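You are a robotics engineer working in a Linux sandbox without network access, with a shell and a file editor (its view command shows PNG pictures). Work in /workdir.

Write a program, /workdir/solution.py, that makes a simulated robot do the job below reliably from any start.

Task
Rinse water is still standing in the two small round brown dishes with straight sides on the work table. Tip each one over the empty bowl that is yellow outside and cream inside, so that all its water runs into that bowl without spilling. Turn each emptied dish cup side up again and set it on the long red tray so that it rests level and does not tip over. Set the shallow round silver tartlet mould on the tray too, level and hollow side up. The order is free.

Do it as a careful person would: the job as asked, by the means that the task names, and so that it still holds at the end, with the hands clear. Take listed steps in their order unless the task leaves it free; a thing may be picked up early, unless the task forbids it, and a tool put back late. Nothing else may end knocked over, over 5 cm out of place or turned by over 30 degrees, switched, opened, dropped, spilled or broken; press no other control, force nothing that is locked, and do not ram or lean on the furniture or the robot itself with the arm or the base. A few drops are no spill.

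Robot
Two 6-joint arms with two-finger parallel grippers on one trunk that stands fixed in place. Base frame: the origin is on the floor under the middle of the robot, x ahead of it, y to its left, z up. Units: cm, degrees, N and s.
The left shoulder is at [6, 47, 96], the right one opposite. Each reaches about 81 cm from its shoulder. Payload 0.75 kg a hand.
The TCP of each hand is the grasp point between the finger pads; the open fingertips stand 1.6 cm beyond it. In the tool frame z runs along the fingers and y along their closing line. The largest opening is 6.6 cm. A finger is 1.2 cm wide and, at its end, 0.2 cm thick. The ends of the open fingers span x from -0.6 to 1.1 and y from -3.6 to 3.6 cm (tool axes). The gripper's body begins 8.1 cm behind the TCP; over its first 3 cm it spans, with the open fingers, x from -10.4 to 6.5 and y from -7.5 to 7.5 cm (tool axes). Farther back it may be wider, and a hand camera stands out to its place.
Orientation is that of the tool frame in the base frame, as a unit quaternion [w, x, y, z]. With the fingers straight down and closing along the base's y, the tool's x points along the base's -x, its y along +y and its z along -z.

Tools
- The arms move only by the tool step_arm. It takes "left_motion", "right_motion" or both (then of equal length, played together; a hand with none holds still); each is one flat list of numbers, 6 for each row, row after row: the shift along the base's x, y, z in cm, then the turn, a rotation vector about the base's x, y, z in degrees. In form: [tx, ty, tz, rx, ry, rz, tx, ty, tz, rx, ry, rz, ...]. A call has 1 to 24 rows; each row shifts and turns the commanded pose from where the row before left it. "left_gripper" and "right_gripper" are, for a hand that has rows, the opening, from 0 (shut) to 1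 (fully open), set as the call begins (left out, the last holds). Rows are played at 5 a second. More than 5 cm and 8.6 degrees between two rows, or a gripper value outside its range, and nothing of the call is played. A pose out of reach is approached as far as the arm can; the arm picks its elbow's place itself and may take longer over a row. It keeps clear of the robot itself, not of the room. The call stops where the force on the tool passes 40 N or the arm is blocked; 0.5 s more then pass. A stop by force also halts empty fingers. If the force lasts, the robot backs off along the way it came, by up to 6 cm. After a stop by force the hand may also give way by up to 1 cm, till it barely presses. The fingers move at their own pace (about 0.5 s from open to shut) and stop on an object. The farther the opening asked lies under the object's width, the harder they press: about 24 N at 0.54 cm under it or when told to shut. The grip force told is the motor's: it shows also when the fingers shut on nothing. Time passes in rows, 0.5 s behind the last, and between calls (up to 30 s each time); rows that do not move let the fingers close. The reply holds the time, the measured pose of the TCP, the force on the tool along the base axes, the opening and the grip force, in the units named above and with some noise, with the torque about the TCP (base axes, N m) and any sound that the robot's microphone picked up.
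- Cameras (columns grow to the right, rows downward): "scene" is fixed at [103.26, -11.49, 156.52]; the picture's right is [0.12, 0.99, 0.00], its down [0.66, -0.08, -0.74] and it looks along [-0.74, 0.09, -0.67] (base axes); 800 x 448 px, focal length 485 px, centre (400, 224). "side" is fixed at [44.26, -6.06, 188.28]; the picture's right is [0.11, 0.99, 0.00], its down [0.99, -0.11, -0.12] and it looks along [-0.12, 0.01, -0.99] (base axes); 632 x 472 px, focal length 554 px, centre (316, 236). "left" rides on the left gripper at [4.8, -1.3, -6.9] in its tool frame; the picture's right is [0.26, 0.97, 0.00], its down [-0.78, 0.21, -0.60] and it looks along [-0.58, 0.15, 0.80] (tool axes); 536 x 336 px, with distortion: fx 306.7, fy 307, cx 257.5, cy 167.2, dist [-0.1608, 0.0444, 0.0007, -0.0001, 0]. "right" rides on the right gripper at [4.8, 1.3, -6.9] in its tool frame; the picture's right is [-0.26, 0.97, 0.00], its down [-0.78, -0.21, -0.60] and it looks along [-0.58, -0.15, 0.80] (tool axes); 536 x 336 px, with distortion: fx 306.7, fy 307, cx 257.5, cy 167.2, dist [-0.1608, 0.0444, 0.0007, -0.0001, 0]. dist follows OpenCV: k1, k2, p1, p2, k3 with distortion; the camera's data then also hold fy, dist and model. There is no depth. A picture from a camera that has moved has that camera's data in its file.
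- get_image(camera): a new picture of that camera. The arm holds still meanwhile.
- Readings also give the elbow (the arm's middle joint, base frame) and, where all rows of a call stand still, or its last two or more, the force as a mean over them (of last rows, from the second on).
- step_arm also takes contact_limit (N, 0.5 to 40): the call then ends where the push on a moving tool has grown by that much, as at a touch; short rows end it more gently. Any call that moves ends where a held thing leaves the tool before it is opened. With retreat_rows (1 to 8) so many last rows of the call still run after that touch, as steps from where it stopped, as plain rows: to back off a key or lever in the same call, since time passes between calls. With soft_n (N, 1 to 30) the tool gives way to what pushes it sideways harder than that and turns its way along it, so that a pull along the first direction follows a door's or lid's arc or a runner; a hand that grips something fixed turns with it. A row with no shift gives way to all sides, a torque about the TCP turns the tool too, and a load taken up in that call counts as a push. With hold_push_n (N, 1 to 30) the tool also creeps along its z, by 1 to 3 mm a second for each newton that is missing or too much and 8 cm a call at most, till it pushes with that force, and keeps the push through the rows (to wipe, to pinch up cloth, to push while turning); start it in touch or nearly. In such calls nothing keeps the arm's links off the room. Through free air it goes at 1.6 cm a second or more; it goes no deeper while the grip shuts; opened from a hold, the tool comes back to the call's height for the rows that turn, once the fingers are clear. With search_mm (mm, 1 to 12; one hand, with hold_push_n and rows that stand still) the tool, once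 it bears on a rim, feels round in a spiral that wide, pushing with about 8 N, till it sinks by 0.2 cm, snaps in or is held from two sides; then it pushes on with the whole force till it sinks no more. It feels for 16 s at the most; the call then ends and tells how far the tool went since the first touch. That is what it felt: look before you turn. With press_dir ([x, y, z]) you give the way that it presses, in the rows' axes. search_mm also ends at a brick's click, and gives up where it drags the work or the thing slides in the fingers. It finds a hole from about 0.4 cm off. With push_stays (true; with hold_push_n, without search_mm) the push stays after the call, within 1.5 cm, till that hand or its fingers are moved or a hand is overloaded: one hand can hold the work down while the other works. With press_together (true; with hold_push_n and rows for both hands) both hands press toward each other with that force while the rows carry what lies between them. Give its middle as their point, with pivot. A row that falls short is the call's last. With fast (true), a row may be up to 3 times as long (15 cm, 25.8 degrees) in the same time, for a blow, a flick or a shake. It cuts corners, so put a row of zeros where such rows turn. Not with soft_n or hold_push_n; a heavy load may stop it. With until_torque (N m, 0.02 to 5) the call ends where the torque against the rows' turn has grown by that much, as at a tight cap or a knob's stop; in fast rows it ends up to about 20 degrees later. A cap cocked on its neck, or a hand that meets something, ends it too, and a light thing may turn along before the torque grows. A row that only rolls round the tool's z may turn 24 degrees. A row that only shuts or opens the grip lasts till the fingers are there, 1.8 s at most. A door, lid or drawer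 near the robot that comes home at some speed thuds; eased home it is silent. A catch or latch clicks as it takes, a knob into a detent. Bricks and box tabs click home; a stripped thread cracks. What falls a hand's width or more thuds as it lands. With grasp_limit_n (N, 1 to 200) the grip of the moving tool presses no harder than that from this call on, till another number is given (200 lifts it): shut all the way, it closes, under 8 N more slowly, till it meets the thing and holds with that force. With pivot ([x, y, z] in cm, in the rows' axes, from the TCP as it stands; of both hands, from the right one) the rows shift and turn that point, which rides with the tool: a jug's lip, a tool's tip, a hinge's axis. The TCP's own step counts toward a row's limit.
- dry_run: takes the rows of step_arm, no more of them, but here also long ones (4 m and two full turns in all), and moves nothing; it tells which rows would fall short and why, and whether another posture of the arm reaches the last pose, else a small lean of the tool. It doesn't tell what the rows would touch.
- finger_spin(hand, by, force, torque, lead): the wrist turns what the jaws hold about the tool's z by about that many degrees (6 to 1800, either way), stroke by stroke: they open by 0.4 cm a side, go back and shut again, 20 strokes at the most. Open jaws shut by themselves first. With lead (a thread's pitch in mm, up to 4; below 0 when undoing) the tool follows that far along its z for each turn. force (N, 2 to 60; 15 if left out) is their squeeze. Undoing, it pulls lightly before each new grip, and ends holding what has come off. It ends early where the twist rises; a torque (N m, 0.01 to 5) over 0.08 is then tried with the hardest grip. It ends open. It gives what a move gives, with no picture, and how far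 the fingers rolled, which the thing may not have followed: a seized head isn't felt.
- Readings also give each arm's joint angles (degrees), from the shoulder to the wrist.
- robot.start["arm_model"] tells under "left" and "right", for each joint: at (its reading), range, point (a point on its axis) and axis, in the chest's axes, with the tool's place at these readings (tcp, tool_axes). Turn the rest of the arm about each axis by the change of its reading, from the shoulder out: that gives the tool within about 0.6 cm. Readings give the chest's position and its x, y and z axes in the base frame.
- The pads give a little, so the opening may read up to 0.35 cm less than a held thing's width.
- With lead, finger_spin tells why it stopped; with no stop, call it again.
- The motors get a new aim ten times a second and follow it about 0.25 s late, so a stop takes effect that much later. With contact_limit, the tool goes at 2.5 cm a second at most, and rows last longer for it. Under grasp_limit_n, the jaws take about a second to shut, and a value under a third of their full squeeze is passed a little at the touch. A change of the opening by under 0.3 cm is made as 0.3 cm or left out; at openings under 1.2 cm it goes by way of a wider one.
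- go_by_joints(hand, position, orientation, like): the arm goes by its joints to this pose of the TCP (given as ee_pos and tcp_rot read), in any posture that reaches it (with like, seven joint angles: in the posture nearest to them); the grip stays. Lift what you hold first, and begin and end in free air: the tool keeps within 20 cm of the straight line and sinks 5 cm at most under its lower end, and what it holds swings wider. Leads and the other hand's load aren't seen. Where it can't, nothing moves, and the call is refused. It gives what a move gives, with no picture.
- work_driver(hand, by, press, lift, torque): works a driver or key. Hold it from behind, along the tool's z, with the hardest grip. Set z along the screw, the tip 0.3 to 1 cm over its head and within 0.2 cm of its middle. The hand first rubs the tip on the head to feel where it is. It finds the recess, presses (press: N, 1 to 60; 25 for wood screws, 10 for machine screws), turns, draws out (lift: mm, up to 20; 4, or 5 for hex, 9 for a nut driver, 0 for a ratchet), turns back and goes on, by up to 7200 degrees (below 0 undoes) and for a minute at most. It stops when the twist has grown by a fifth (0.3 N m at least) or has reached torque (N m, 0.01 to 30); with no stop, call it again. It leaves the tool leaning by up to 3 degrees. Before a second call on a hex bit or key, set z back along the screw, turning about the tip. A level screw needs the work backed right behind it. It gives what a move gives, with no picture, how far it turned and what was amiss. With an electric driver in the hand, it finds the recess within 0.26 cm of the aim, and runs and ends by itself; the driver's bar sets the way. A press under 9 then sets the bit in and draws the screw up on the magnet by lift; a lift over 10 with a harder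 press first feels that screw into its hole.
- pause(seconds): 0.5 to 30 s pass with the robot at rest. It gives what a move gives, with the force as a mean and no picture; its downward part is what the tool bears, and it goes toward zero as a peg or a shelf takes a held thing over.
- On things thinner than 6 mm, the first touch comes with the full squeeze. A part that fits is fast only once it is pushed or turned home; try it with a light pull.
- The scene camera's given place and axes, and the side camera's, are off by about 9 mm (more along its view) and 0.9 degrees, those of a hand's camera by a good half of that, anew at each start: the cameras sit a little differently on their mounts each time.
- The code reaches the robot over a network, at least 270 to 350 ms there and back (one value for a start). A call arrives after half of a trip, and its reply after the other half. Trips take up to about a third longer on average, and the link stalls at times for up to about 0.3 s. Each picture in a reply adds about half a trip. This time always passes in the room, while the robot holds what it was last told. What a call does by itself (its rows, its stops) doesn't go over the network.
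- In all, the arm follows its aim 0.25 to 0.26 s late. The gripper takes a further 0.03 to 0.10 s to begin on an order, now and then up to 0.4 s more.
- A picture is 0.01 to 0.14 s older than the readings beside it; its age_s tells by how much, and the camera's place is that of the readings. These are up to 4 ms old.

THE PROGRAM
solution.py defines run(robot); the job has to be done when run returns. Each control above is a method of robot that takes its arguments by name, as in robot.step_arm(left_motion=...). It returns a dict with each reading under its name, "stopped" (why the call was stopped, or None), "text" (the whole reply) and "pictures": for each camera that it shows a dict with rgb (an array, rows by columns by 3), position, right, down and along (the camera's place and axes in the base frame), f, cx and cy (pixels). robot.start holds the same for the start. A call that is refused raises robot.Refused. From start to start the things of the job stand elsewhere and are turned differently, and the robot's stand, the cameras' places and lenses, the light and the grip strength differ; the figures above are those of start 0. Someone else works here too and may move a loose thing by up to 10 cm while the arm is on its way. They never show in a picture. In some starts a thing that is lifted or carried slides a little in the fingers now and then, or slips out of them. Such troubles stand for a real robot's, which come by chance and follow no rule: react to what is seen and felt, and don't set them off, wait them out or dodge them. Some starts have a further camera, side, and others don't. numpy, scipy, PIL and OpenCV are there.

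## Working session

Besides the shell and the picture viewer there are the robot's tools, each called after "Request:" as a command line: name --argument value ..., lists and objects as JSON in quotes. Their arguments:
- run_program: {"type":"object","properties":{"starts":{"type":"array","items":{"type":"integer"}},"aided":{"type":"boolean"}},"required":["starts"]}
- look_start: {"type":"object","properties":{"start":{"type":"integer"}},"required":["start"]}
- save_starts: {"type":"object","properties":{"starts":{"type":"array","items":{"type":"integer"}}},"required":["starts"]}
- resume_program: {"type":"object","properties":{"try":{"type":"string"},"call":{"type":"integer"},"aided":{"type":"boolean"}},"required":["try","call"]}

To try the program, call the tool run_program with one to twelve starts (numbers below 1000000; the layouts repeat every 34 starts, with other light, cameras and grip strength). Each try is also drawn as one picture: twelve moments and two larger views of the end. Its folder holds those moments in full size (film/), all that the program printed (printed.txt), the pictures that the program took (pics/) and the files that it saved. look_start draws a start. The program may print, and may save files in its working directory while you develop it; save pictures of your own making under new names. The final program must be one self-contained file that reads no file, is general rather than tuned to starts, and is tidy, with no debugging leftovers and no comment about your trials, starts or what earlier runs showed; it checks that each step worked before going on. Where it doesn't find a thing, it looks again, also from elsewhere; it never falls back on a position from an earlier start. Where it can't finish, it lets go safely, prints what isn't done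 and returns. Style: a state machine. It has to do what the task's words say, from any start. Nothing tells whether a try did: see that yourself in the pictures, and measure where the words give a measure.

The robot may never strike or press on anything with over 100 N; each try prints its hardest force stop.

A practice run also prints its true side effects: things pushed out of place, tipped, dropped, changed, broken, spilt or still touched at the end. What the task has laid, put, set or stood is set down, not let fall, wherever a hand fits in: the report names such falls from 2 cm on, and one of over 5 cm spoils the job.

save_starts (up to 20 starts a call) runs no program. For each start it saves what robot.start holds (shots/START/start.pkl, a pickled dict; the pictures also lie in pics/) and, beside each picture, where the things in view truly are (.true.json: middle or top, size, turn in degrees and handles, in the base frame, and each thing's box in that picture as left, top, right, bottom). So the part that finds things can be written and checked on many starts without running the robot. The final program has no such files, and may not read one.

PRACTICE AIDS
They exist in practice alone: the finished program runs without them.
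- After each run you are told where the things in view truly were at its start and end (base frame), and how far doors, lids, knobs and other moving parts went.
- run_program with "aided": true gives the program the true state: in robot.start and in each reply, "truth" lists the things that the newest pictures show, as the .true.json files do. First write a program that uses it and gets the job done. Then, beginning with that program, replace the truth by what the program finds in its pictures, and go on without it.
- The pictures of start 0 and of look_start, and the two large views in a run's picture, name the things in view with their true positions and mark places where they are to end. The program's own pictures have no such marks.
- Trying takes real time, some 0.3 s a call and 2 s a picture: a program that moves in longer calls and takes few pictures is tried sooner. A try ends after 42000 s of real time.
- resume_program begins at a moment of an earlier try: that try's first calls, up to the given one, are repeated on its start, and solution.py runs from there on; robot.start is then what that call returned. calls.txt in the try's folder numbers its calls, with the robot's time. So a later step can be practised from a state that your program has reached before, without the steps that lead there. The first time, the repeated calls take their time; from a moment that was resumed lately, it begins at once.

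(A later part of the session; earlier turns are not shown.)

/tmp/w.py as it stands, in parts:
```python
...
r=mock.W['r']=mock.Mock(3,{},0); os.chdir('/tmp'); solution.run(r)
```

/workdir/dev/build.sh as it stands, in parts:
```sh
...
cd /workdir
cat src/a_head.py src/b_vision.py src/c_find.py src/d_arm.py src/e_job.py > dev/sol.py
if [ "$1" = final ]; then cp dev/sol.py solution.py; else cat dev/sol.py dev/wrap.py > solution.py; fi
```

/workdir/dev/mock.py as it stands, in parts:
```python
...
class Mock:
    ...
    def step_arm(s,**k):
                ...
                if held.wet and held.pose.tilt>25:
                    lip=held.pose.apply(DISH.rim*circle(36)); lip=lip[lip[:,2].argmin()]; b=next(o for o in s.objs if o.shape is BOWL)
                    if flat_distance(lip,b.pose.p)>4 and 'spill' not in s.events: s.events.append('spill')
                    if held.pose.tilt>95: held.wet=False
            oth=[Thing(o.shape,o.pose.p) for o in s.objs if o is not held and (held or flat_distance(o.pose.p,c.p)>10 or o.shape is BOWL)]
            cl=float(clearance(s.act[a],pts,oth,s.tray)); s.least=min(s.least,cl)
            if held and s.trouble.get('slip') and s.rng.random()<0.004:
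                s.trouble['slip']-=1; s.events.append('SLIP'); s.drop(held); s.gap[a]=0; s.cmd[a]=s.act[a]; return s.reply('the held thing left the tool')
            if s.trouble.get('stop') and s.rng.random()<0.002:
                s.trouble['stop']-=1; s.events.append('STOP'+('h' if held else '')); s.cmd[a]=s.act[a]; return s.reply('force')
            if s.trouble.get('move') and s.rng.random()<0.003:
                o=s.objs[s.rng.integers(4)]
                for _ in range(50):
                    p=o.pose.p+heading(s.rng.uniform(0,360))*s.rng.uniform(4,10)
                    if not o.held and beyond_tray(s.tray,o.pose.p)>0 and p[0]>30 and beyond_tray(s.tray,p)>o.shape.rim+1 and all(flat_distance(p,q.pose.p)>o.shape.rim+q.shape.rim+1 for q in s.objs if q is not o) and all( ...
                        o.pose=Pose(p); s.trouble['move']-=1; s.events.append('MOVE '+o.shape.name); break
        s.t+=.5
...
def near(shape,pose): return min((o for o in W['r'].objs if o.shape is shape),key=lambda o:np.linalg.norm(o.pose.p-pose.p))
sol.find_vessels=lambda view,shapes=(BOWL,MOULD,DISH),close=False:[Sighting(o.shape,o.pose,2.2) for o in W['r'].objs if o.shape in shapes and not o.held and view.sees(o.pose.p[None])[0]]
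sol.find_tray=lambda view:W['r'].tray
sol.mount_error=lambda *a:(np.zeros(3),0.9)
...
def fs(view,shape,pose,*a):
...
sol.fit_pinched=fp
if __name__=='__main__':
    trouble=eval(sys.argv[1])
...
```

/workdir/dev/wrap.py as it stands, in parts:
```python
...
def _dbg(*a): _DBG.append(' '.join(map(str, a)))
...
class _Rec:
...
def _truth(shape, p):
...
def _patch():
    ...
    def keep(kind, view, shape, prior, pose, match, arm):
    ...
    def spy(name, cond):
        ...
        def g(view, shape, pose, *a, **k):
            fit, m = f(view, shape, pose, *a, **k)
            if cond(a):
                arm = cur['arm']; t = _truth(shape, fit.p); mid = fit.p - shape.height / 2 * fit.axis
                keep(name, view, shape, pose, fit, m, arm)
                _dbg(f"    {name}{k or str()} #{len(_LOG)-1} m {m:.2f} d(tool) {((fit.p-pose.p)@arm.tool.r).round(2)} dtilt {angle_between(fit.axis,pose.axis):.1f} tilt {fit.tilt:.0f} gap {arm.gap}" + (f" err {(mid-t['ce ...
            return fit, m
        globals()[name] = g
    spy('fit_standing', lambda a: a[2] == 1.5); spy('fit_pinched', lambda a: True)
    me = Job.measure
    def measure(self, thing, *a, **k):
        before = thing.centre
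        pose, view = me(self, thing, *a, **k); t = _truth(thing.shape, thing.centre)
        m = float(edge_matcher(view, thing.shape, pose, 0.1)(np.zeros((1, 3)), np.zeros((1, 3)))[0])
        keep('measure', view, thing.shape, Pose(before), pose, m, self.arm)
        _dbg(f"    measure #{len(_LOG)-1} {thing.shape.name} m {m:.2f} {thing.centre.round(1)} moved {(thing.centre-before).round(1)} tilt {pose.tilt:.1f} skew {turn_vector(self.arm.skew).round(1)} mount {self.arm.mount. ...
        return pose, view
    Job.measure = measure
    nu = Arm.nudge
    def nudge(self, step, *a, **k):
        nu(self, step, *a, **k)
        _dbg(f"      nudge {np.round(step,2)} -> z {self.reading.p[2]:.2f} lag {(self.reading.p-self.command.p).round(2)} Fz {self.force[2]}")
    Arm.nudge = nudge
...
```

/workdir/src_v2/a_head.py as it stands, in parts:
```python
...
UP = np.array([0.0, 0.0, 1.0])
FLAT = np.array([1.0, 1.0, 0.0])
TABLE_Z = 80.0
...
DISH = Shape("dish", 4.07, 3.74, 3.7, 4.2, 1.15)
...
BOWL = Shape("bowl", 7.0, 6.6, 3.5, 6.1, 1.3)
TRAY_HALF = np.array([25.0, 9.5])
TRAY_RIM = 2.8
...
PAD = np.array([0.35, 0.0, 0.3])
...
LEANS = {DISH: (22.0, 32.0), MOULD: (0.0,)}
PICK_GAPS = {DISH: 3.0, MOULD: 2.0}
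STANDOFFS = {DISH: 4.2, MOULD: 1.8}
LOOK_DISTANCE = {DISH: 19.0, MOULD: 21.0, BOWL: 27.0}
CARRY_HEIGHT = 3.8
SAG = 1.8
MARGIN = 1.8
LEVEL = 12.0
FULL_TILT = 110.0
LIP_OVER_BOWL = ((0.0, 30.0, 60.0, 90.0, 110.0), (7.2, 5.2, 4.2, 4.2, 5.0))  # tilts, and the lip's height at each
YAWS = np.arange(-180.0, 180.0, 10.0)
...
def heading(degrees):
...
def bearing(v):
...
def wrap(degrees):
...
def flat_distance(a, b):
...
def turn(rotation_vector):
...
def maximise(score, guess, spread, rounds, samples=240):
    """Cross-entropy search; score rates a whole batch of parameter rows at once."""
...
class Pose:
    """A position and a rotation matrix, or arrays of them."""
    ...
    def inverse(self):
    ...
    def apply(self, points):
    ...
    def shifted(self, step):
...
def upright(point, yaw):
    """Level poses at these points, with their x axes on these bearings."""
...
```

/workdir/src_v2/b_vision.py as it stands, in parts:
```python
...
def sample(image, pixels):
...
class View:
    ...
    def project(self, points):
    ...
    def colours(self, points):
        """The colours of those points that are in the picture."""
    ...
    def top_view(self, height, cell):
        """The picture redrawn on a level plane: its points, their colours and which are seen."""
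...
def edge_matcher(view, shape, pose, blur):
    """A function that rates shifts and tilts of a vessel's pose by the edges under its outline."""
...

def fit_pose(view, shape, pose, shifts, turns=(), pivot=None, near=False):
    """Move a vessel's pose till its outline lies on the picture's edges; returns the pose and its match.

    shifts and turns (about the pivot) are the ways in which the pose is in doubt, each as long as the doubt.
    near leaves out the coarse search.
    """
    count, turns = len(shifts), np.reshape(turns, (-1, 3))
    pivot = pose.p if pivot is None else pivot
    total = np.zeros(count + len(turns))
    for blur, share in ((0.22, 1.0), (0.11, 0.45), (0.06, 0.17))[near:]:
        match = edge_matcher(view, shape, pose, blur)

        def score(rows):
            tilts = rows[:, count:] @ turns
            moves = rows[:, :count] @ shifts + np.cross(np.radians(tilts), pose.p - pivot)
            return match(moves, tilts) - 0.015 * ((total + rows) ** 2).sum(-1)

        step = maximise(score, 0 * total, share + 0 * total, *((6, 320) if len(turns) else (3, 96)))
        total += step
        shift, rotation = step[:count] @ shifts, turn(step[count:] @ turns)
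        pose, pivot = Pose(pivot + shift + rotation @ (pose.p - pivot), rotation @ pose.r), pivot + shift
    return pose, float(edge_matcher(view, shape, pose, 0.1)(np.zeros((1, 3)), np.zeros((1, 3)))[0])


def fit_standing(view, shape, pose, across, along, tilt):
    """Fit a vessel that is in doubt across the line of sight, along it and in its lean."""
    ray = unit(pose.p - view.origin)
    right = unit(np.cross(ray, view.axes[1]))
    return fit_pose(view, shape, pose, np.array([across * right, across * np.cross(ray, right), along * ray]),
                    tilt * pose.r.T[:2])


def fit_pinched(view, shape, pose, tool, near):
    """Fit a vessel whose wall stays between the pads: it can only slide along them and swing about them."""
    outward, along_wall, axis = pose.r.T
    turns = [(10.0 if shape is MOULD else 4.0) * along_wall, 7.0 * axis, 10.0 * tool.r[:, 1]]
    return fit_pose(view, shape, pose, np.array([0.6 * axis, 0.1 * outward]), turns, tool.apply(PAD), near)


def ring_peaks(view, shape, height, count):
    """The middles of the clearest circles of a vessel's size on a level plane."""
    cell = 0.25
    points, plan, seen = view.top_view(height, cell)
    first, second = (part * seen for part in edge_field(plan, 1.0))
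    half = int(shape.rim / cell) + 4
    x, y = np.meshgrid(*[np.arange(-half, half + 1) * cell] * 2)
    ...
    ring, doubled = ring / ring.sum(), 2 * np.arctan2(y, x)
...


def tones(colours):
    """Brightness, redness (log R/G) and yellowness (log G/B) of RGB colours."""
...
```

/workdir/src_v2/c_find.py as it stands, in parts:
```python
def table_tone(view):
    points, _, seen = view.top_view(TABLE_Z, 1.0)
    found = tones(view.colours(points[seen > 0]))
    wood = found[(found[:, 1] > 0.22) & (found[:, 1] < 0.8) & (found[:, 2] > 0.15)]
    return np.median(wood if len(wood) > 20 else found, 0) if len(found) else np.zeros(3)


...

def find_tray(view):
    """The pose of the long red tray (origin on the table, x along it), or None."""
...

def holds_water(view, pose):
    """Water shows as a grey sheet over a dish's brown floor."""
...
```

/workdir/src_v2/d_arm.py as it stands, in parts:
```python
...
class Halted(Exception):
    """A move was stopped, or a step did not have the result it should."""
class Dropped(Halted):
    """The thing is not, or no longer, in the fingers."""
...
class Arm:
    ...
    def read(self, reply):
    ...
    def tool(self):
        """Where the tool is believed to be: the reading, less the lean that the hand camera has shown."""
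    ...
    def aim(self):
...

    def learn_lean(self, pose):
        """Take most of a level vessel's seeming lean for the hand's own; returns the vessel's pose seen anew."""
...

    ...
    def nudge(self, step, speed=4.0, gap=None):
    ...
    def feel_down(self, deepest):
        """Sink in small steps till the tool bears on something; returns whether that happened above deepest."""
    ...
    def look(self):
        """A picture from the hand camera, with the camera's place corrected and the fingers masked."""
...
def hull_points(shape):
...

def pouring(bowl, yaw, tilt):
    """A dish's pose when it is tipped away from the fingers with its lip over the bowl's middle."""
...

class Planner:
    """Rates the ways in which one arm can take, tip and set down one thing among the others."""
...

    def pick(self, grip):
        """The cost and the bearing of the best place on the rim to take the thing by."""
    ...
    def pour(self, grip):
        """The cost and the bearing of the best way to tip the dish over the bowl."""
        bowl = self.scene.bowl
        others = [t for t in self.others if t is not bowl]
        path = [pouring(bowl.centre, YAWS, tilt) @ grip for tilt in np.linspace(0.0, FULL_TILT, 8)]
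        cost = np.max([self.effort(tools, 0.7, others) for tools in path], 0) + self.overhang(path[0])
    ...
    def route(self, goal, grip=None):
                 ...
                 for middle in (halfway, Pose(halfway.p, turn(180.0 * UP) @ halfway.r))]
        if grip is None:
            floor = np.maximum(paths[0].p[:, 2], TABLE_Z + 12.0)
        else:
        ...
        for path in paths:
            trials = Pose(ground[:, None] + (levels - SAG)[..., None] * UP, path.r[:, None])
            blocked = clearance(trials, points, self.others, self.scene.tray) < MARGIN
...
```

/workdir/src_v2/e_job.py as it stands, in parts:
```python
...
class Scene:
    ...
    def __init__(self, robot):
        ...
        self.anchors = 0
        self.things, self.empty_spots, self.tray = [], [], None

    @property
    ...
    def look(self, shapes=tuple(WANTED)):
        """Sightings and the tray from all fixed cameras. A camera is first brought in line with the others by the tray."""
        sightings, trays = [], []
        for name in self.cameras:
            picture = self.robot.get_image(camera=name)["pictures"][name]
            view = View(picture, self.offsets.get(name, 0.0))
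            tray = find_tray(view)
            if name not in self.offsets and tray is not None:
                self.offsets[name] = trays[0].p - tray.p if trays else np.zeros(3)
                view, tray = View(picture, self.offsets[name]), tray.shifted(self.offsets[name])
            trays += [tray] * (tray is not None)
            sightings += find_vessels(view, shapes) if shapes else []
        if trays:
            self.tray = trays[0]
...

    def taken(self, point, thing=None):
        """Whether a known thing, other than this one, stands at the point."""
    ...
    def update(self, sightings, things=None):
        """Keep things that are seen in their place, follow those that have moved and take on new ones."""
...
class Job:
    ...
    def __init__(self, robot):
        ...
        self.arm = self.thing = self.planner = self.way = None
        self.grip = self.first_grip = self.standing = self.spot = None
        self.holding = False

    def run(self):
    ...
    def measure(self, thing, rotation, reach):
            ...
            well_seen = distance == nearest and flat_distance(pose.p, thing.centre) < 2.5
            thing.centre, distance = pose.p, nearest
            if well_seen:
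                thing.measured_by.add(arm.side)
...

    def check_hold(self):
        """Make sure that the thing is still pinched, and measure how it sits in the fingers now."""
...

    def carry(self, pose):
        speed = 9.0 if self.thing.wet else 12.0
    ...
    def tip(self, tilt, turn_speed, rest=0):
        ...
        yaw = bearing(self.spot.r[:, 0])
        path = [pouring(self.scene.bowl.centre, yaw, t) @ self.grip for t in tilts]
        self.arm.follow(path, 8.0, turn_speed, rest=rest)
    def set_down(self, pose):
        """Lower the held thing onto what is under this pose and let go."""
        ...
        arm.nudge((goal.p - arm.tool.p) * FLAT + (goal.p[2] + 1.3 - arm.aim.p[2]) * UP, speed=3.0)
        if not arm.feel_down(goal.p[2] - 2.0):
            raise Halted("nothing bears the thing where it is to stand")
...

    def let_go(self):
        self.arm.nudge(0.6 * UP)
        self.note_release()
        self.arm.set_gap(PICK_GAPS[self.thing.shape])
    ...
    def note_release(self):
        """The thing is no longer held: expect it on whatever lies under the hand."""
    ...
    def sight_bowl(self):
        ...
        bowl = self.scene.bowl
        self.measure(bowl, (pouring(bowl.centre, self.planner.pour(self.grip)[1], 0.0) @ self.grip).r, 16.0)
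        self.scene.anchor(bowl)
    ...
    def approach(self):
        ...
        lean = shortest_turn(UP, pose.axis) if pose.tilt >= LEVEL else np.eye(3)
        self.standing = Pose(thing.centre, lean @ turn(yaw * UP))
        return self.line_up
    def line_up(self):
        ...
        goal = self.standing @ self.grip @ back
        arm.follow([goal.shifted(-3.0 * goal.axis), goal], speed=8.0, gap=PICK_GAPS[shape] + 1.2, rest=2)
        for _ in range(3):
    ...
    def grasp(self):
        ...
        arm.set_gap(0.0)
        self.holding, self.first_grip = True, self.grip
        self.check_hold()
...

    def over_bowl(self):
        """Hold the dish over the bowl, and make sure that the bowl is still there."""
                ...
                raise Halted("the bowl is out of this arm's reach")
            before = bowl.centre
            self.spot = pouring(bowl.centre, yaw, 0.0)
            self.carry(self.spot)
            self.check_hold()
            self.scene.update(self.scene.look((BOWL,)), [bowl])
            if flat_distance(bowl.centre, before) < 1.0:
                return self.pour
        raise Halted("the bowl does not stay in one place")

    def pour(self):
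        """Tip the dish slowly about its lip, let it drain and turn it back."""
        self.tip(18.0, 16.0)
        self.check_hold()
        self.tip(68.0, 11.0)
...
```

View /workdir/view/f.jpg

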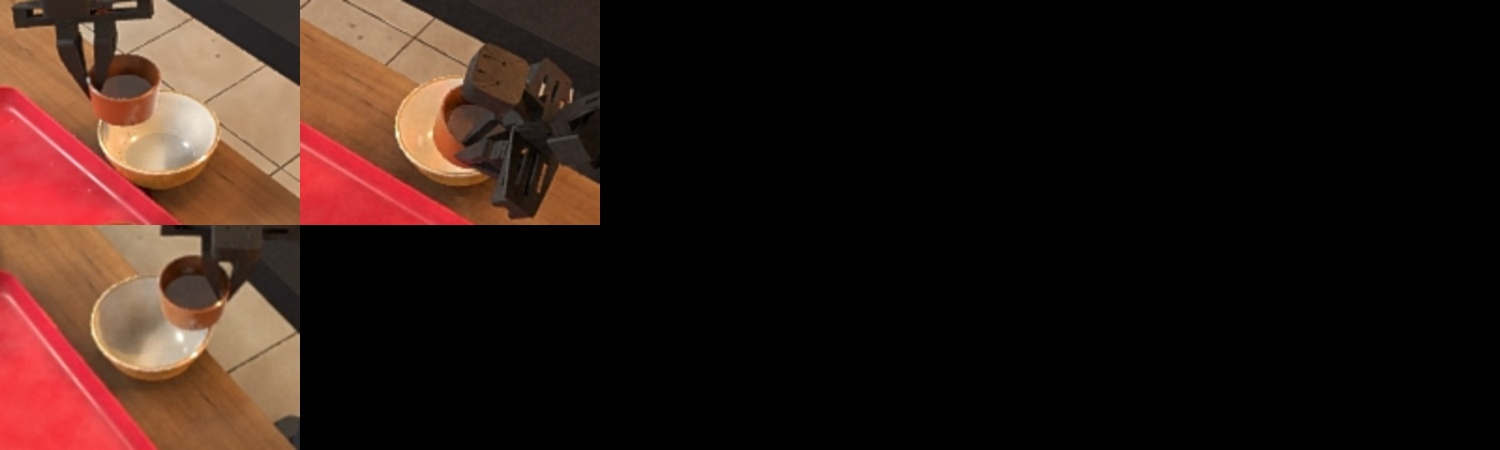

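```bash
cd /workdir; export OMP_NUM_THREADS=1 OPENBLAS_NUM_THREADS=1
cat > dev/ed.py <<'EOF'
def edit(path,*pairs):
    p='/workdir/'+path; s=open(p).read()
    for a,b in zip(pairs[::2],pairs[1::2]):
        if isinstance(a,tuple):
            i=s.index(a[0]); j=s.index(a[1],i); s=s[:i]+b+s[j:]
        else:
            assert s.count(a)==1,(path,s.count(a),a); s=s.replace(a,b)
    open(p,'w').write(s)
EOF
python - <<'EOF'
import sys; sys.path.insert(0,'dev')
from ed import edit
edit('src/a_head.py',
'PICK_GAPS = {DISH: 3.0,','PICK_GAPS = {DISH: 4.4,',
'''CARRY_HEIGHT = 3.8
SAG = 1.8
''','''SLIDES = np.arange(0.0, 2.5, 0.6)
CARRY_HEIGHT = 2.3
SAG = ((35.0, 50.0, 58.0, 70.0), (1.3, 1.9, 3.0, 3.3))  # reaches, and how far the tool may hang below its aim at each
''',
('LIP_OVER_BOWL =','YAWS ='),'''POUR_TILTS = (0.0, 30.0, 60.0, 90.0, 110.0)
LIP_HEIGHTS = (6.2, 4.0, 3.1, 3.1, 3.9)
SAG_SHARES = (1.0, 0.9, 0.5, 0.5, 0.5)
''')
edit('src/b_vision.py',
('def fit_pose(','def fit_standing'),'''def fit_pose(view, shape, pose, shifts, turns=()):
    """Move a vessel's pose till its outline lies on the picture's edges; returns the pose and its match.

    shifts and turns are the ways in which the pose is in doubt, each as long as the doubt.
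    """
    count, turns = len(shifts), np.reshape(turns, (-1, 3))
    total = np.zeros(count + len(turns))
    for blur, share in ((0.22, 1.0), (0.11, 0.45), (0.06, 0.17)):
        match = edge_matcher(view, shape, pose, blur)

        def score(rows):
            return match(rows[:, :count] @ shifts, rows[:, count:] @ turns) - 0.015 * ((total + rows) ** 2).sum(-1)

        step = maximise(score, 0 * total, share + 0 * total, *((6, 320) if len(turns) else (3, 96)))
        total += step
        pose = Pose(pose.p + step[:count] @ shifts, turn(step[count:] @ turns) @ pose.r)
    return pose, float(edge_matcher(view, shape, pose, 0.1)(np.zeros((1, 3)), np.zeros((1, 3)))[0])


''',
('def fit_pinched','def ring_peaks'),'''def slide_matches(view, shape, pose, pad):
    """How well a pinched vessel matches the picture if it has slid down the pads by each of SLIDES."""
    shifts, turns = (np.array(play)[:, None] * pose.r.T for play in ((0.4, 0.0, 0.3), (5.0, 5.0, 9.0)))
    matches = []
    for slide in SLIDES:
        slid = pose.shifted(-slide * pose.axis)
        match = edge_matcher(view, shape, slid, 0.11)

        def score(rows):
            tilts = np.tanh(rows[:, 3:]) @ turns
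            return match(np.tanh(rows[:, :3]) @ shifts + np.cross(np.radians(tilts), slid.p - pad), tilts)

        matches.append(score(maximise(score, np.zeros(6), np.full(6, 0.7), 5)[None])[0])
    return np.array(matches)


''')
edit('src/c_find.py',
'''    found = tones(view.colours(points[seen > 0]))
''','''    near = np.linalg.norm(points - view.origin, axis=-1) < 15.0 + 2.5 * (view.origin[2] - TABLE_Z)
    found = tones(view.colours(points[(seen > 0) & near]))
''',
('def find_tray','def holds_water'),'''def tray_border(eye):
    """Points on the outline that the tray shows to an eye, and their outward normals (tray frame)."""
    border, outward = [], []
    for axis, sign in product((0, 1), (-1, 1)):
        normal, run = sign * np.eye(3)[axis], np.eye(3)[1 - axis]
        top, foot = TRAY_HALF[axis] * normal + TRAY_RIM * UP, (TRAY_HALF[axis] - 0.9) * normal
        shows_foot = np.dot(np.cross(np.cross(UP, normal), top - foot), eye - foot) > 0
        for s in np.linspace(-1, 1, 10 + 10 * axis) * (TRAY_HALF[1 - axis] - 3):
            border.append((foot if shows_foot else top) + s * run)
            outward.append(normal)
    return np.array(border), np.array(outward)


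def fit_tray(view, red, pose):
    """Move the tray's pose till its outline parts red from not red; returns the contrast there and the pose."""
    border, outward = tray_border(pose.inverse().apply(view.origin))
    row = [*pose.p[:2], bearing(pose.r[:, 0])]
    for band, spread in ((1.5, 1.0), (0.5, 0.3)):
        def contrast(rows):
            turns = turn(rows[:, 2:] * UP).transpose(0, 2, 1)
            origins = np.c_[rows[:, :2], np.full(len(rows), TABLE_Z)][:, None]
            return sum(-np.sign(k) * sample(red, view.project((border + k * band * outward) @ turns + origins))
                       for k in (-1.0, -0.3, 0.3, 1.0)).mean(-1)

        row = maximise(contrast, row, np.array([1.2, 1.2, 2.5]) * spread, 5)
    return contrast(row[None])[0], upright(np.array([*row[:2], TABLE_Z]), row[2])


def find_tray(view, known=None):
    """The pose of the long red tray (origin on the table, x along it), or None. It is also sought where it was known."""
    logs = np.log(cv2.GaussianBlur(view.rgb, (0, 0), 0.8).astype(np.float32) + 6)
    red = np.clip((logs[..., 0] - 2 * logs[..., 1] + logs[..., 2] - 0.3) / 0.5, 0, 1) * view.usable
    points = view.top_view(TABLE_Z + TRAY_RIM / 2, 1.0)[0]
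    plan = sample(red, view.project(points))
    x, y = np.meshgrid(*[np.arange(-31.0, 32.0)] * 2)
    best = (-np.inf, None)
    for yaw in np.arange(0.0, 180.0, 6.0):
        along, across = heading(yaw), heading(yaw + 90)
        beyond = np.maximum(abs(x * along[0] + y * along[1]) - TRAY_HALF[0],
                            abs(x * across[0] + y * across[1]) - TRAY_HALF[1])
        kernel = np.float32((beyond < 0) - 0.7 * ((beyond > 1) & (beyond < 4))) / (beyond < 0).sum()
        cover = cv2.filter2D(plan, -1, kernel, borderType=cv2.BORDER_CONSTANT)
        peak = np.unravel_index(cover.argmax(), cover.shape)
        if cover[peak] > best[0]:
            best = (cover[peak], upright(points[peak] * FLAT + TABLE_Z * UP, yaw))
    if best[0] < 0.35:
        return None
    return max((fit_tray(view, red, pose) for pose in (best[1], known) if pose is not None), key=lambda fit: fit[0])[1]


''')
edit('src/d_arm.py',
'''    def learn_lean(self''','''    def sag(self, points):
        return np.interp(flat_distance(points, self.shoulder), *SAG)

    def learn_lean(self''',
('def pouring(','class Planner'),'',
'''    def pick(self, grip):''','''    def pouring(self, yaw, tilt):
        """A dish's pose when it is tipped away from the fingers with its lip over the bowl's middle."""
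        bowl = self.scene.bowl.centre
        height = np.interp(tilt, POUR_TILTS, LIP_HEIGHTS + np.multiply(SAG_SHARES, self.arm.sag(bowl)))
        lip = upright(bowl + height * UP, yaw) @ Pose(np.array([0.5, 0.0, 0.0]))
        return lip @ Pose(np.zeros(3), turn([0.0, -tilt, 0.0])) @ Pose(np.array([DISH.rim, 0.0, 0.0]))

    def pick(self, grip):''',
'''        bowl = self.scene.bowl
        others = [t for t in self.others if t is not bowl]
        path = [pouring(bowl.centre, YAWS, tilt)''','''        others = [t for t in self.others if t.shape is not BOWL]
        path = [self.pouring(YAWS, tilt)''',
('        if grip is None:\n            floor','        apart = '),'''        ground, sag = paths[0].p * FLAT, self.arm.sag(paths[0].p)
        if grip is None:
            floor = np.maximum(paths[0].p[:, 2], TABLE_Z + 12.0)
        else:
            points = np.vstack([points, grip.inverse().apply(hull_points(self.thing.shape))])
            floor = TABLE_Z + self.thing.shape.height + CARRY_HEIGHT + grip.p[2] + sag
''',
'(levels - SAG)[..., None]','(levels - sag[:, None])[..., None]')
edit('src/e_job.py',
'''        self.things, self.empty_spots, self.tray = [], [], None
''','''        self.things, self.empty_spots, self.views, self.tray = [], [], [], None
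''',
'''        sightings, trays = [], []
''','''        sightings, trays, self.views = [], [], []
''',
'''            tray = find_tray(view)
            if name not''','''            tray = find_tray(view, self.tray)
            if name not''',
'''            trays += [tray] * (tray is not None)
''','''            trays += [tray] * (tray is not None)
            self.views.append(view)
''',
'''    def taken(self''','''    def shows(self, thing):
        """Whether the latest pictures show a thing's rim, or a good part of it, where the thing should be."""
        return any(fit_pose(view, thing.shape, Pose(thing.centre), 0.7 * np.eye(3)[:2])[1] > 1.0 for view in self.views)

    def taken(self''',
'''        self.grip = self.first_grip = self.standing = self.spot = None
        self.holding = False
''','''        self.grip = self.standing = self.spot = self.first_matches = None
        self.holding, self.slid = False, 0
''',
'''            thing.centre, distance = pose.p, nearest
''','''            thing.centre, distance = np.maximum(pose.p, [-np.inf, -np.inf, TABLE_Z + thing.shape.height]), nearest
''',
('    def check_hold','    def carry'),'''    def hold_matches(self):
        arm = self.arm
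        pose = arm.tool @ self.grip.shifted(-SLIDES[self.slid] * UP).inverse()
        return slide_matches(arm.look(), self.thing.shape, pose, arm.tool.apply(PAD))

    def check_hold(self):
        """Make sure that the thing is still pinched, and allow for it if it has slid down in the fingers.

        A slide counts only if the picture shows it, and the picture taken at the grasp did not.
        """
        arm, shape = self.arm, self.thing.shape
        matches = self.hold_matches()
        if arm.gap > 1.6 or (arm.gap < 0.08 and (shape is DISH or matches[0] < 1.7)):
            raise Dropped(f"the {shape.name} is not in the fingers")
        best, gains = matches.argmax(), matches - self.first_matches
        if best > self.slid and matches[best] > matches[self.slid] + 0.3 and gains[best] > gains[self.slid] + 1.0:
            self.grip, self.slid = self.grip.shifted((SLIDES[best] - SLIDES[self.slid]) * UP), best

''',
'''[pouring(self.scene.bowl.centre, yaw, t) @ self.grip for t in tilts]''','''[self.planner.pouring(yaw, t) @ self.grip for t in tilts]''',
'arm.feel_down(goal.p[2] - 2.0)','arm.feel_down(goal.p[2] - 3.0)',
'''        self.arm.nudge(0.6 * UP)
        self.note_release()''','''        self.rise(0.2)
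        self.note_release()''',
'''    def let_go(self):''','''    def rise(self, height):
        self.arm.nudge((self.arm.tool.p[2] + height - self.arm.aim.p[2]) * UP)

    def let_go(self):''',
'(pouring(bowl.centre, self.planner.pour(self.grip)[1], 0.0) @ self.grip).r','(self.planner.pouring(self.planner.pour(self.grip)[1], 0.0) @ self.grip).r',
'self.standing = Pose(thing.centre, lean @','self.standing = Pose(pose.p, lean @',
'gap=PICK_GAPS[shape] + 1.2, rest=2','gap=max(PICK_GAPS[shape], 3.2), rest=2',
('        self.holding, self.first_grip = True','    def over_bowl'),'''        self.grip = self.grip.shifted((arm.tool.p[2] - goal.p[2]) * UP)
        self.holding, self.slid = True, 0
        self.first_matches = self.hold_matches()
        return self.lift

    def lift(self):
        """Lift the thing a little and see that it has come along. If it hangs by the fingertips, take it anew."""
        self.rise(CARRY_HEIGHT + self.arm.sag(self.arm.tool.p))
        self.check_hold()
        if SLIDES[self.slid] > 1.0 and self.thing.tries < 3:
            self.set_down(self.standing)
            return self.survey
        return self.over_bowl if self.thing.wet else self.over_tray

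''',
('            before = bowl.centre\n','    def pour(self)'),'''            before = bowl.centre
            self.spot = self.planner.pouring(yaw, 0.0)
            self.carry(self.spot)
            self.check_hold()
            self.scene.update(self.scene.look((BOWL,)), [bowl])
            if flat_distance(bowl.centre, before) > 1.0:
                continue
            if self.thing.tries < 3 and not self.scene.shows(bowl):
                raise Halted("the bowl is not to be seen under the dish")
            return self.pour
        raise Halted("the bowl does not stay in one place")

''')
edit('dev/wrap.py',
"""spy('fit_standing', lambda a: a[2] == 1.5); spy('fit_pinched', lambda a: True)""",
"""spy('fit_standing', lambda a: a[2] == 1.5)
    sm = globals()['slide_matches']
    def slide_matches(view, shape, pose, pad):
        m = sm(view, shape, pose, pad); arm = cur['arm']; t = _truth(shape, pose.p)
        keep('fit_pinched', view, shape, pose, pose, m[0], arm)
        _dbg(f"    hold #{len(_LOG)-1} {m.round(1)} tilt {pose.tilt:.0f} gap {arm.gap}" + (f" err {(pose.p-shape.height/2*pose.axis-t['centre']).round(1)} true {t['centre']} {t['tilt']}" if t else ''))
        return m
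    globals()['slide_matches'] = slide_matches""")
edit('dev/mock.py',
"sol.find_tray=lambda view:","sol.fit_pose=lambda view,shape,pose,*a:fs(view,shape,pose)\nsol.find_tray=lambda view,known=None:",
('def fp(',"if __name__"),"""def sm(view,shape,pose,pad):
    o=near(shape,pose); return np.array([2.0 if np.linalg.norm(o.pose.p-pose.p+s*pose.axis)<0.5 else 0.6 for s in SLIDES])
sol.slide_matches=sm
""",
"            if s.trouble.get('stop')","""            if held and held.shape is DISH and s.trouble.get('slide') and s.rng.random()<0.03:
                s.trouble['slide']-=1; s.events.append('SLIDE'); held.held=(a,held.held[1]@Pose(-1.9*UP))
            if s.trouble.get('stop')""")
EOF
sed -i 's/fit_standing fit_pinched/fit_standing slide_matches fit_pose/' /tmp/w.py; cp /tmp/w.py dev/wraptest.py
sh dev/build.sh; python dev/wraptest.py; (python dev/mock.py "{'slide':1}" 'range(0,10)' | cut -c1-250 & python dev/evalplan.py > /tmp/plan; wait); cat /tmp/plan
```

```text
[0s #-1] (side camera hidden)
[194s #115] Done: both dishes are emptied and on the tray with the mould.
0 OK t 200 calls 130 pics 58 least 1.1 cpu 2 ['SLIDE'] 
1 OK t 226 calls 149 pics 63 least 1.1 cpu 2 ['SLIDE'] 
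2 OK t 201 calls 130 pics 58 least 1.1 cpu 2 ['SLIDE'] 
3 OK t 200 calls 130 pics 58 least 1.1 cpu 2 ['SLIDE'] 
4 OK t 192 calls 124 pics 58 least 1.1 cpu 1 ['SLIDE'] 
5 OK t 201 calls 130 pics 58 least 1.1 cpu 2 ['SLIDE'] 
6 OK t 224 calls 149 pics 63 least 0.9 cpu 2 ['SLIDE'] 
7 OK t 232 calls 153 pics 66 least 1.1 cpu 2 ['SLIDE'] 
8 OK t 201 calls 130 pics 58 least 1.1 cpu 2 ['SLIDE'] 
9 OK t 231 calls 153 pics 66 least 1.1 cpu 2 ['SLIDE'] 
0 | l+1 0 pk 0.2@120 po 0.0@0 pl 0.1 (54,20) | l-1 22 pk 0.1@-130 po 0.0@-150 pl 0.4 (54,8) | r+1 22 pk 0.1@110 po 0.0@150 pl 0.5 (54,-9) 
1 | l+1 0 pk 0.2@140 po 0.0@0 pl 0.1 (54,15) | r+1 32 pk 0.2@150 po 0.0@160 pl 0.1 (54,-8) | r+1 22 pk 0.1@120 po 0.0@150 pl 0.7 (54,-19) 
2 | l+1 0 pk 0.3@120 po 0.0@0 pl 0.1 (54,15) | l-1 32 pk 0.1@-180 po 0.2@-150 pl 0.5 (54,3) | r+1 22 pk 0.2@170 po 0.0@150 pl 0.2 (54,-9) 
3 | l+1 0 pk 0.2@140 po 0.0@0 pl 0.1 (54,20) | l-1 32 pk 0.2@-180 po 0.1@-150 pl 0.2 (54,8) | r+1 22 pk 0.1@110 po 0.0@160 pl 0.5 (54,-9) 
4 | l+1 0 pk 0.2@140 po 0.0@0 pl 0.1 (59,20) | l-1 32 pk 0.1@-110 po 0.3@-140 pl 0.6 (59,8) | r+1 32 pk 0.2@90 po 0.0@150 pl 0.5 (59,-10) 
5 | l+1 0 pk 0.2@140 po 0.0@0 pl 0.1 (54,20) | l-1 22 pk 0.1@-110 po 0.0@-150 pl 0.4 (54,8) | r+1 32 pk 0.2@100 po 0.1@150 pl 0.2 (54,-5) 
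6 | l+1 0 pk 0.3@120 po 0.0@0 pl 0.1 (54,15) | r+1 22 pk 0.0@150 po 0.0@150 pl 0.2 (54,-10) | r+1 32 pk 0.3@170 po 0.0@160 pl 2.2 (52,0) 
7 | l+1 0 pk 0.1@150 po 0.0@0 pl 0.1 (59,15) | l+1 32 pk 0.2@100 po 0.6@30 pl 2.0 (58,3) | r-1 32 pk 0.2@-50 po 0.0@-50 pl 0.2 (59,-10) 
8 | l+1 0 pk 0.2@130 po 0.0@0 pl 0.1 (54,15) | l-1 32 pk 0.2@-180 po 0.1@-150 pl 0.5 (54,3) | r+1 22 pk 0.1@150 po 0.0@150 pl 0.2 (54,-9) 
9 | l+1 0 pk 0.1@140 po 0.0@0 pl 0.1 (54,15) | l-1 32 pk 0.2@-100 po 0.1@-150 pl 0.5 (54,3) | r+1 22 pk 0.1@110 po 0.0@150 pl 0.2 (54,-9) 
10 | l+1 0 pk 0.2@130 po 0.0@0 pl 0.1 (54,20) | l-1 32 pk 0.2@-110 po 0.1@-150 pl 0.2 (54,8) | r+1 22 pk 0.1@100 po 0.0@150 pl 0.5 (54,-9) 
11 | l+1 0 pk 0.1@150 po 0.0@0 pl 0.1 (54,15) | l-1 32 pk 0.1@-110 po 0.1@-150 pl 0.5 (54,3) | r+1 22 pk 0.1@90 po 0.0@150 pl 0.2 (54,-9) 
12 | l+1 0 pk 0.1@130 po 0.0@0 pl 0.1 (54,15) | l-1 32 pk 0.2@-110 po 0.0@-160 pl 0.5 (54,3) | r+1 22 pk 0.1@130 po 0.1@150 pl 0.2 (54,-9) 
13 | l-1 0 pk 0.2@-160 po 0.0@0 pl 0.1 (54,15) | l-1 32 pk 0.2@-110 po 0.1@-150 pl 0.5 (54,3) | r+1 22 pk 0.2@100 po 0.0@150 pl 0.2 (54,-9) 
14 | l+1 0 pk 0.2@140 po 0.0@0 pl 0.1 (54,20) | l-1 22 pk 0.2@-100 po 0.0@-150 pl 0.4 (54,8) | r+1 22 pk 0.1@110 po 0.0@150 pl 0.5 (54,-9) 
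15 | l-1 0 pk 0.1@-170 po 0.0@0 pl 0.1 (54,15) | r+1 32 pk 0.1@170 po 0.0@160 pl 0.1 (54,-8) | r+1 22 pk 0.1@150 po 0.0@150 pl 0.7 (54,-19) 
16 | l-1 0 pk 0.1@-160 po 0.0@0 pl 0.1 (54,15) | l-1 32 pk 0.2@-110 po 0.1@-150 pl 0.5 (54,3) | r+1 22 pk 0.2@110 po 0.0@150 pl 0.2 (54,-9) 
17 | l+1 0 pk 0.2@130 po 0.0@0 pl 0.1 (54,20) | l-1 22 pk 0.1@-130 po 0.0@-150 pl 0.4 (54,8) | r+1 22 pk 0.2@100 po 0.1@150 pl 0.5 (54,-9) 
18 | l+1 0 pk 0.2@140 po 0.0@0 pl 0.1 (54,15) | r+1 32 pk 0.4@170 po 0.0@160 pl 0.1 (54,-8) | r+1 22 pk 0.1@100 po 0.0@150 pl 0.7 (54,-19) 
19 | l-1 0 pk 0.2@-170 po 0.0@0 pl 0.1 (54,15) | r+1 32 pk 1.7@-180 po 0.0@160 pl 0.2 (54,-8) | r+1 22 pk 0.2@160 po 0.0@150 pl 0.7 (54,-19) 
20 | l-1 0 pk 0.1@-180 po 0.0@0 pl 0.1 (54,15) | l-1 32 pk 0.2@-110 po 0.1@-150 pl 0.5 (54,3) | r+1 22 pk 0.1@120 po 0.0@150 pl 0.2 (54,-9) 
21 | l+1 0 pk 0.1@140 po 0.0@0 pl 0.1 (54,15) | r+1 32 pk 0.4@170 po 0.0@160 pl 0.1 (54,-8) | r+1 22 pk 0.2@90 po 0.0@150 pl 0.7 (54,-19) 
22 | l+1 0 pk 0.1@140 po 0.0@0 pl 0.1 (54,15) | r+1 32 pk 0.6@-180 po 0.0@160 pl 0.1 (54,-8) | r+1 22 pk 0.1@110 po 0.0@150 pl 0.7 (54,-19) 
23 | l+1 0 pk 0.2@130 po 0.0@0 pl 0.1 (54,15) | l-1 32 pk 0.2@-110 po 0.1@-150 pl 0.5 (54,3) | r+1 22 pk 0.1@100 po 0.0@150 pl 0.2 (54,-9) 
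24 | l+1 0 pk 0.2@130 po 0.0@0 pl 0.1 (54,15) | r+1 32 pk 0.0@150 po 0.0@160 pl 0.1 (54,-8) | r+1 22 pk 0.1@140 po 0.0@150 pl 0.7 (54,-19) 
25 | l+1 0 pk 0.2@130 po 0.0@0 pl 0.1 (54,15) | l-1 32 pk 0.2@-110 po 0.1@-150 pl 0.5 (54,3) | r+1 22 pk 0.1@100 po 0.0@150 pl 0.2 (54,-9) 
26 | l+1 0 pk 0.2@120 po 0.0@0 pl 0.1 (54,15) | l-1 32 pk 0.2@-110 po 0.1@-150 pl 0.5 (54,3) | r+1 22 pk 0.2@100 po 0.0@150 pl 0.2 (54,-9) 
27 | l+1 0 pk 0.2@130 po 0.0@0 pl 0.1 (54,15) | r+1 32 pk 0.2@170 po 0.0@160 pl 0.1 (54,-8) | r+1 22 pk 0.1@150 po 0.0@150 pl 0.7 (54,-19) 
28 | l+1 0 pk 0.1@140 po 0.0@0 pl 0.1 (54,15) | r+1 32 pk 0.2@150 po 0.0@160 pl 0.1 (54,-8) | r+1 22 pk 0.2@110 po 0.0@150 pl 0.7 (54,-19) 
29 | l-1 0 pk 0.1@-170 po 0.0@0 pl 0.1 (54,15) | l-1 32 pk 0.2@-110 po 0.0@-160 pl 0.5 (54,3) | r+1 22 pk 0.1@100 po 0.0@150 pl 0.2 (54,-9) 
30 | l+1 0 pk 0.2@150 po 0.0@0 pl 0.1 (54,20) | l-1 22 pk 0.1@-110 po 0.0@-150 pl 0.4 (54,8) | r+1 22 pk 0.1@100 po 0.0@150 pl 0.5 (54,-9) 
31 | l+1 0 pk 0.1@150 po 0.0@0 pl 0.1 (59,20) | l-1 32 pk 0.1@-110 po 0.1@-150 pl 0.6 (59,8) | r+1 32 pk 0.2@90 po 0.1@150 pl 0.5 (59,-10) 
32 | l+1 0 pk 0.3@120 po 0.0@0 pl 0.1 (54,15) | l-1 32 pk 0.1@-180 po 0.1@-150 pl 0.5 (54,3) | r+1 22 pk 0.1@120 po 0.0@150 pl 0.2 (54,-9) 
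33 | l+1 0 pk 0.2@120 po 0.0@0 pl 0.1 (59,20) | l-1 32 pk 0.1@-110 po 0.1@-150 pl 0.6 (59,8) | r+1 32 pk 0.1@170 po 0.1@150 pl 0.5 (59,-10) 
0.5469865798950195
```

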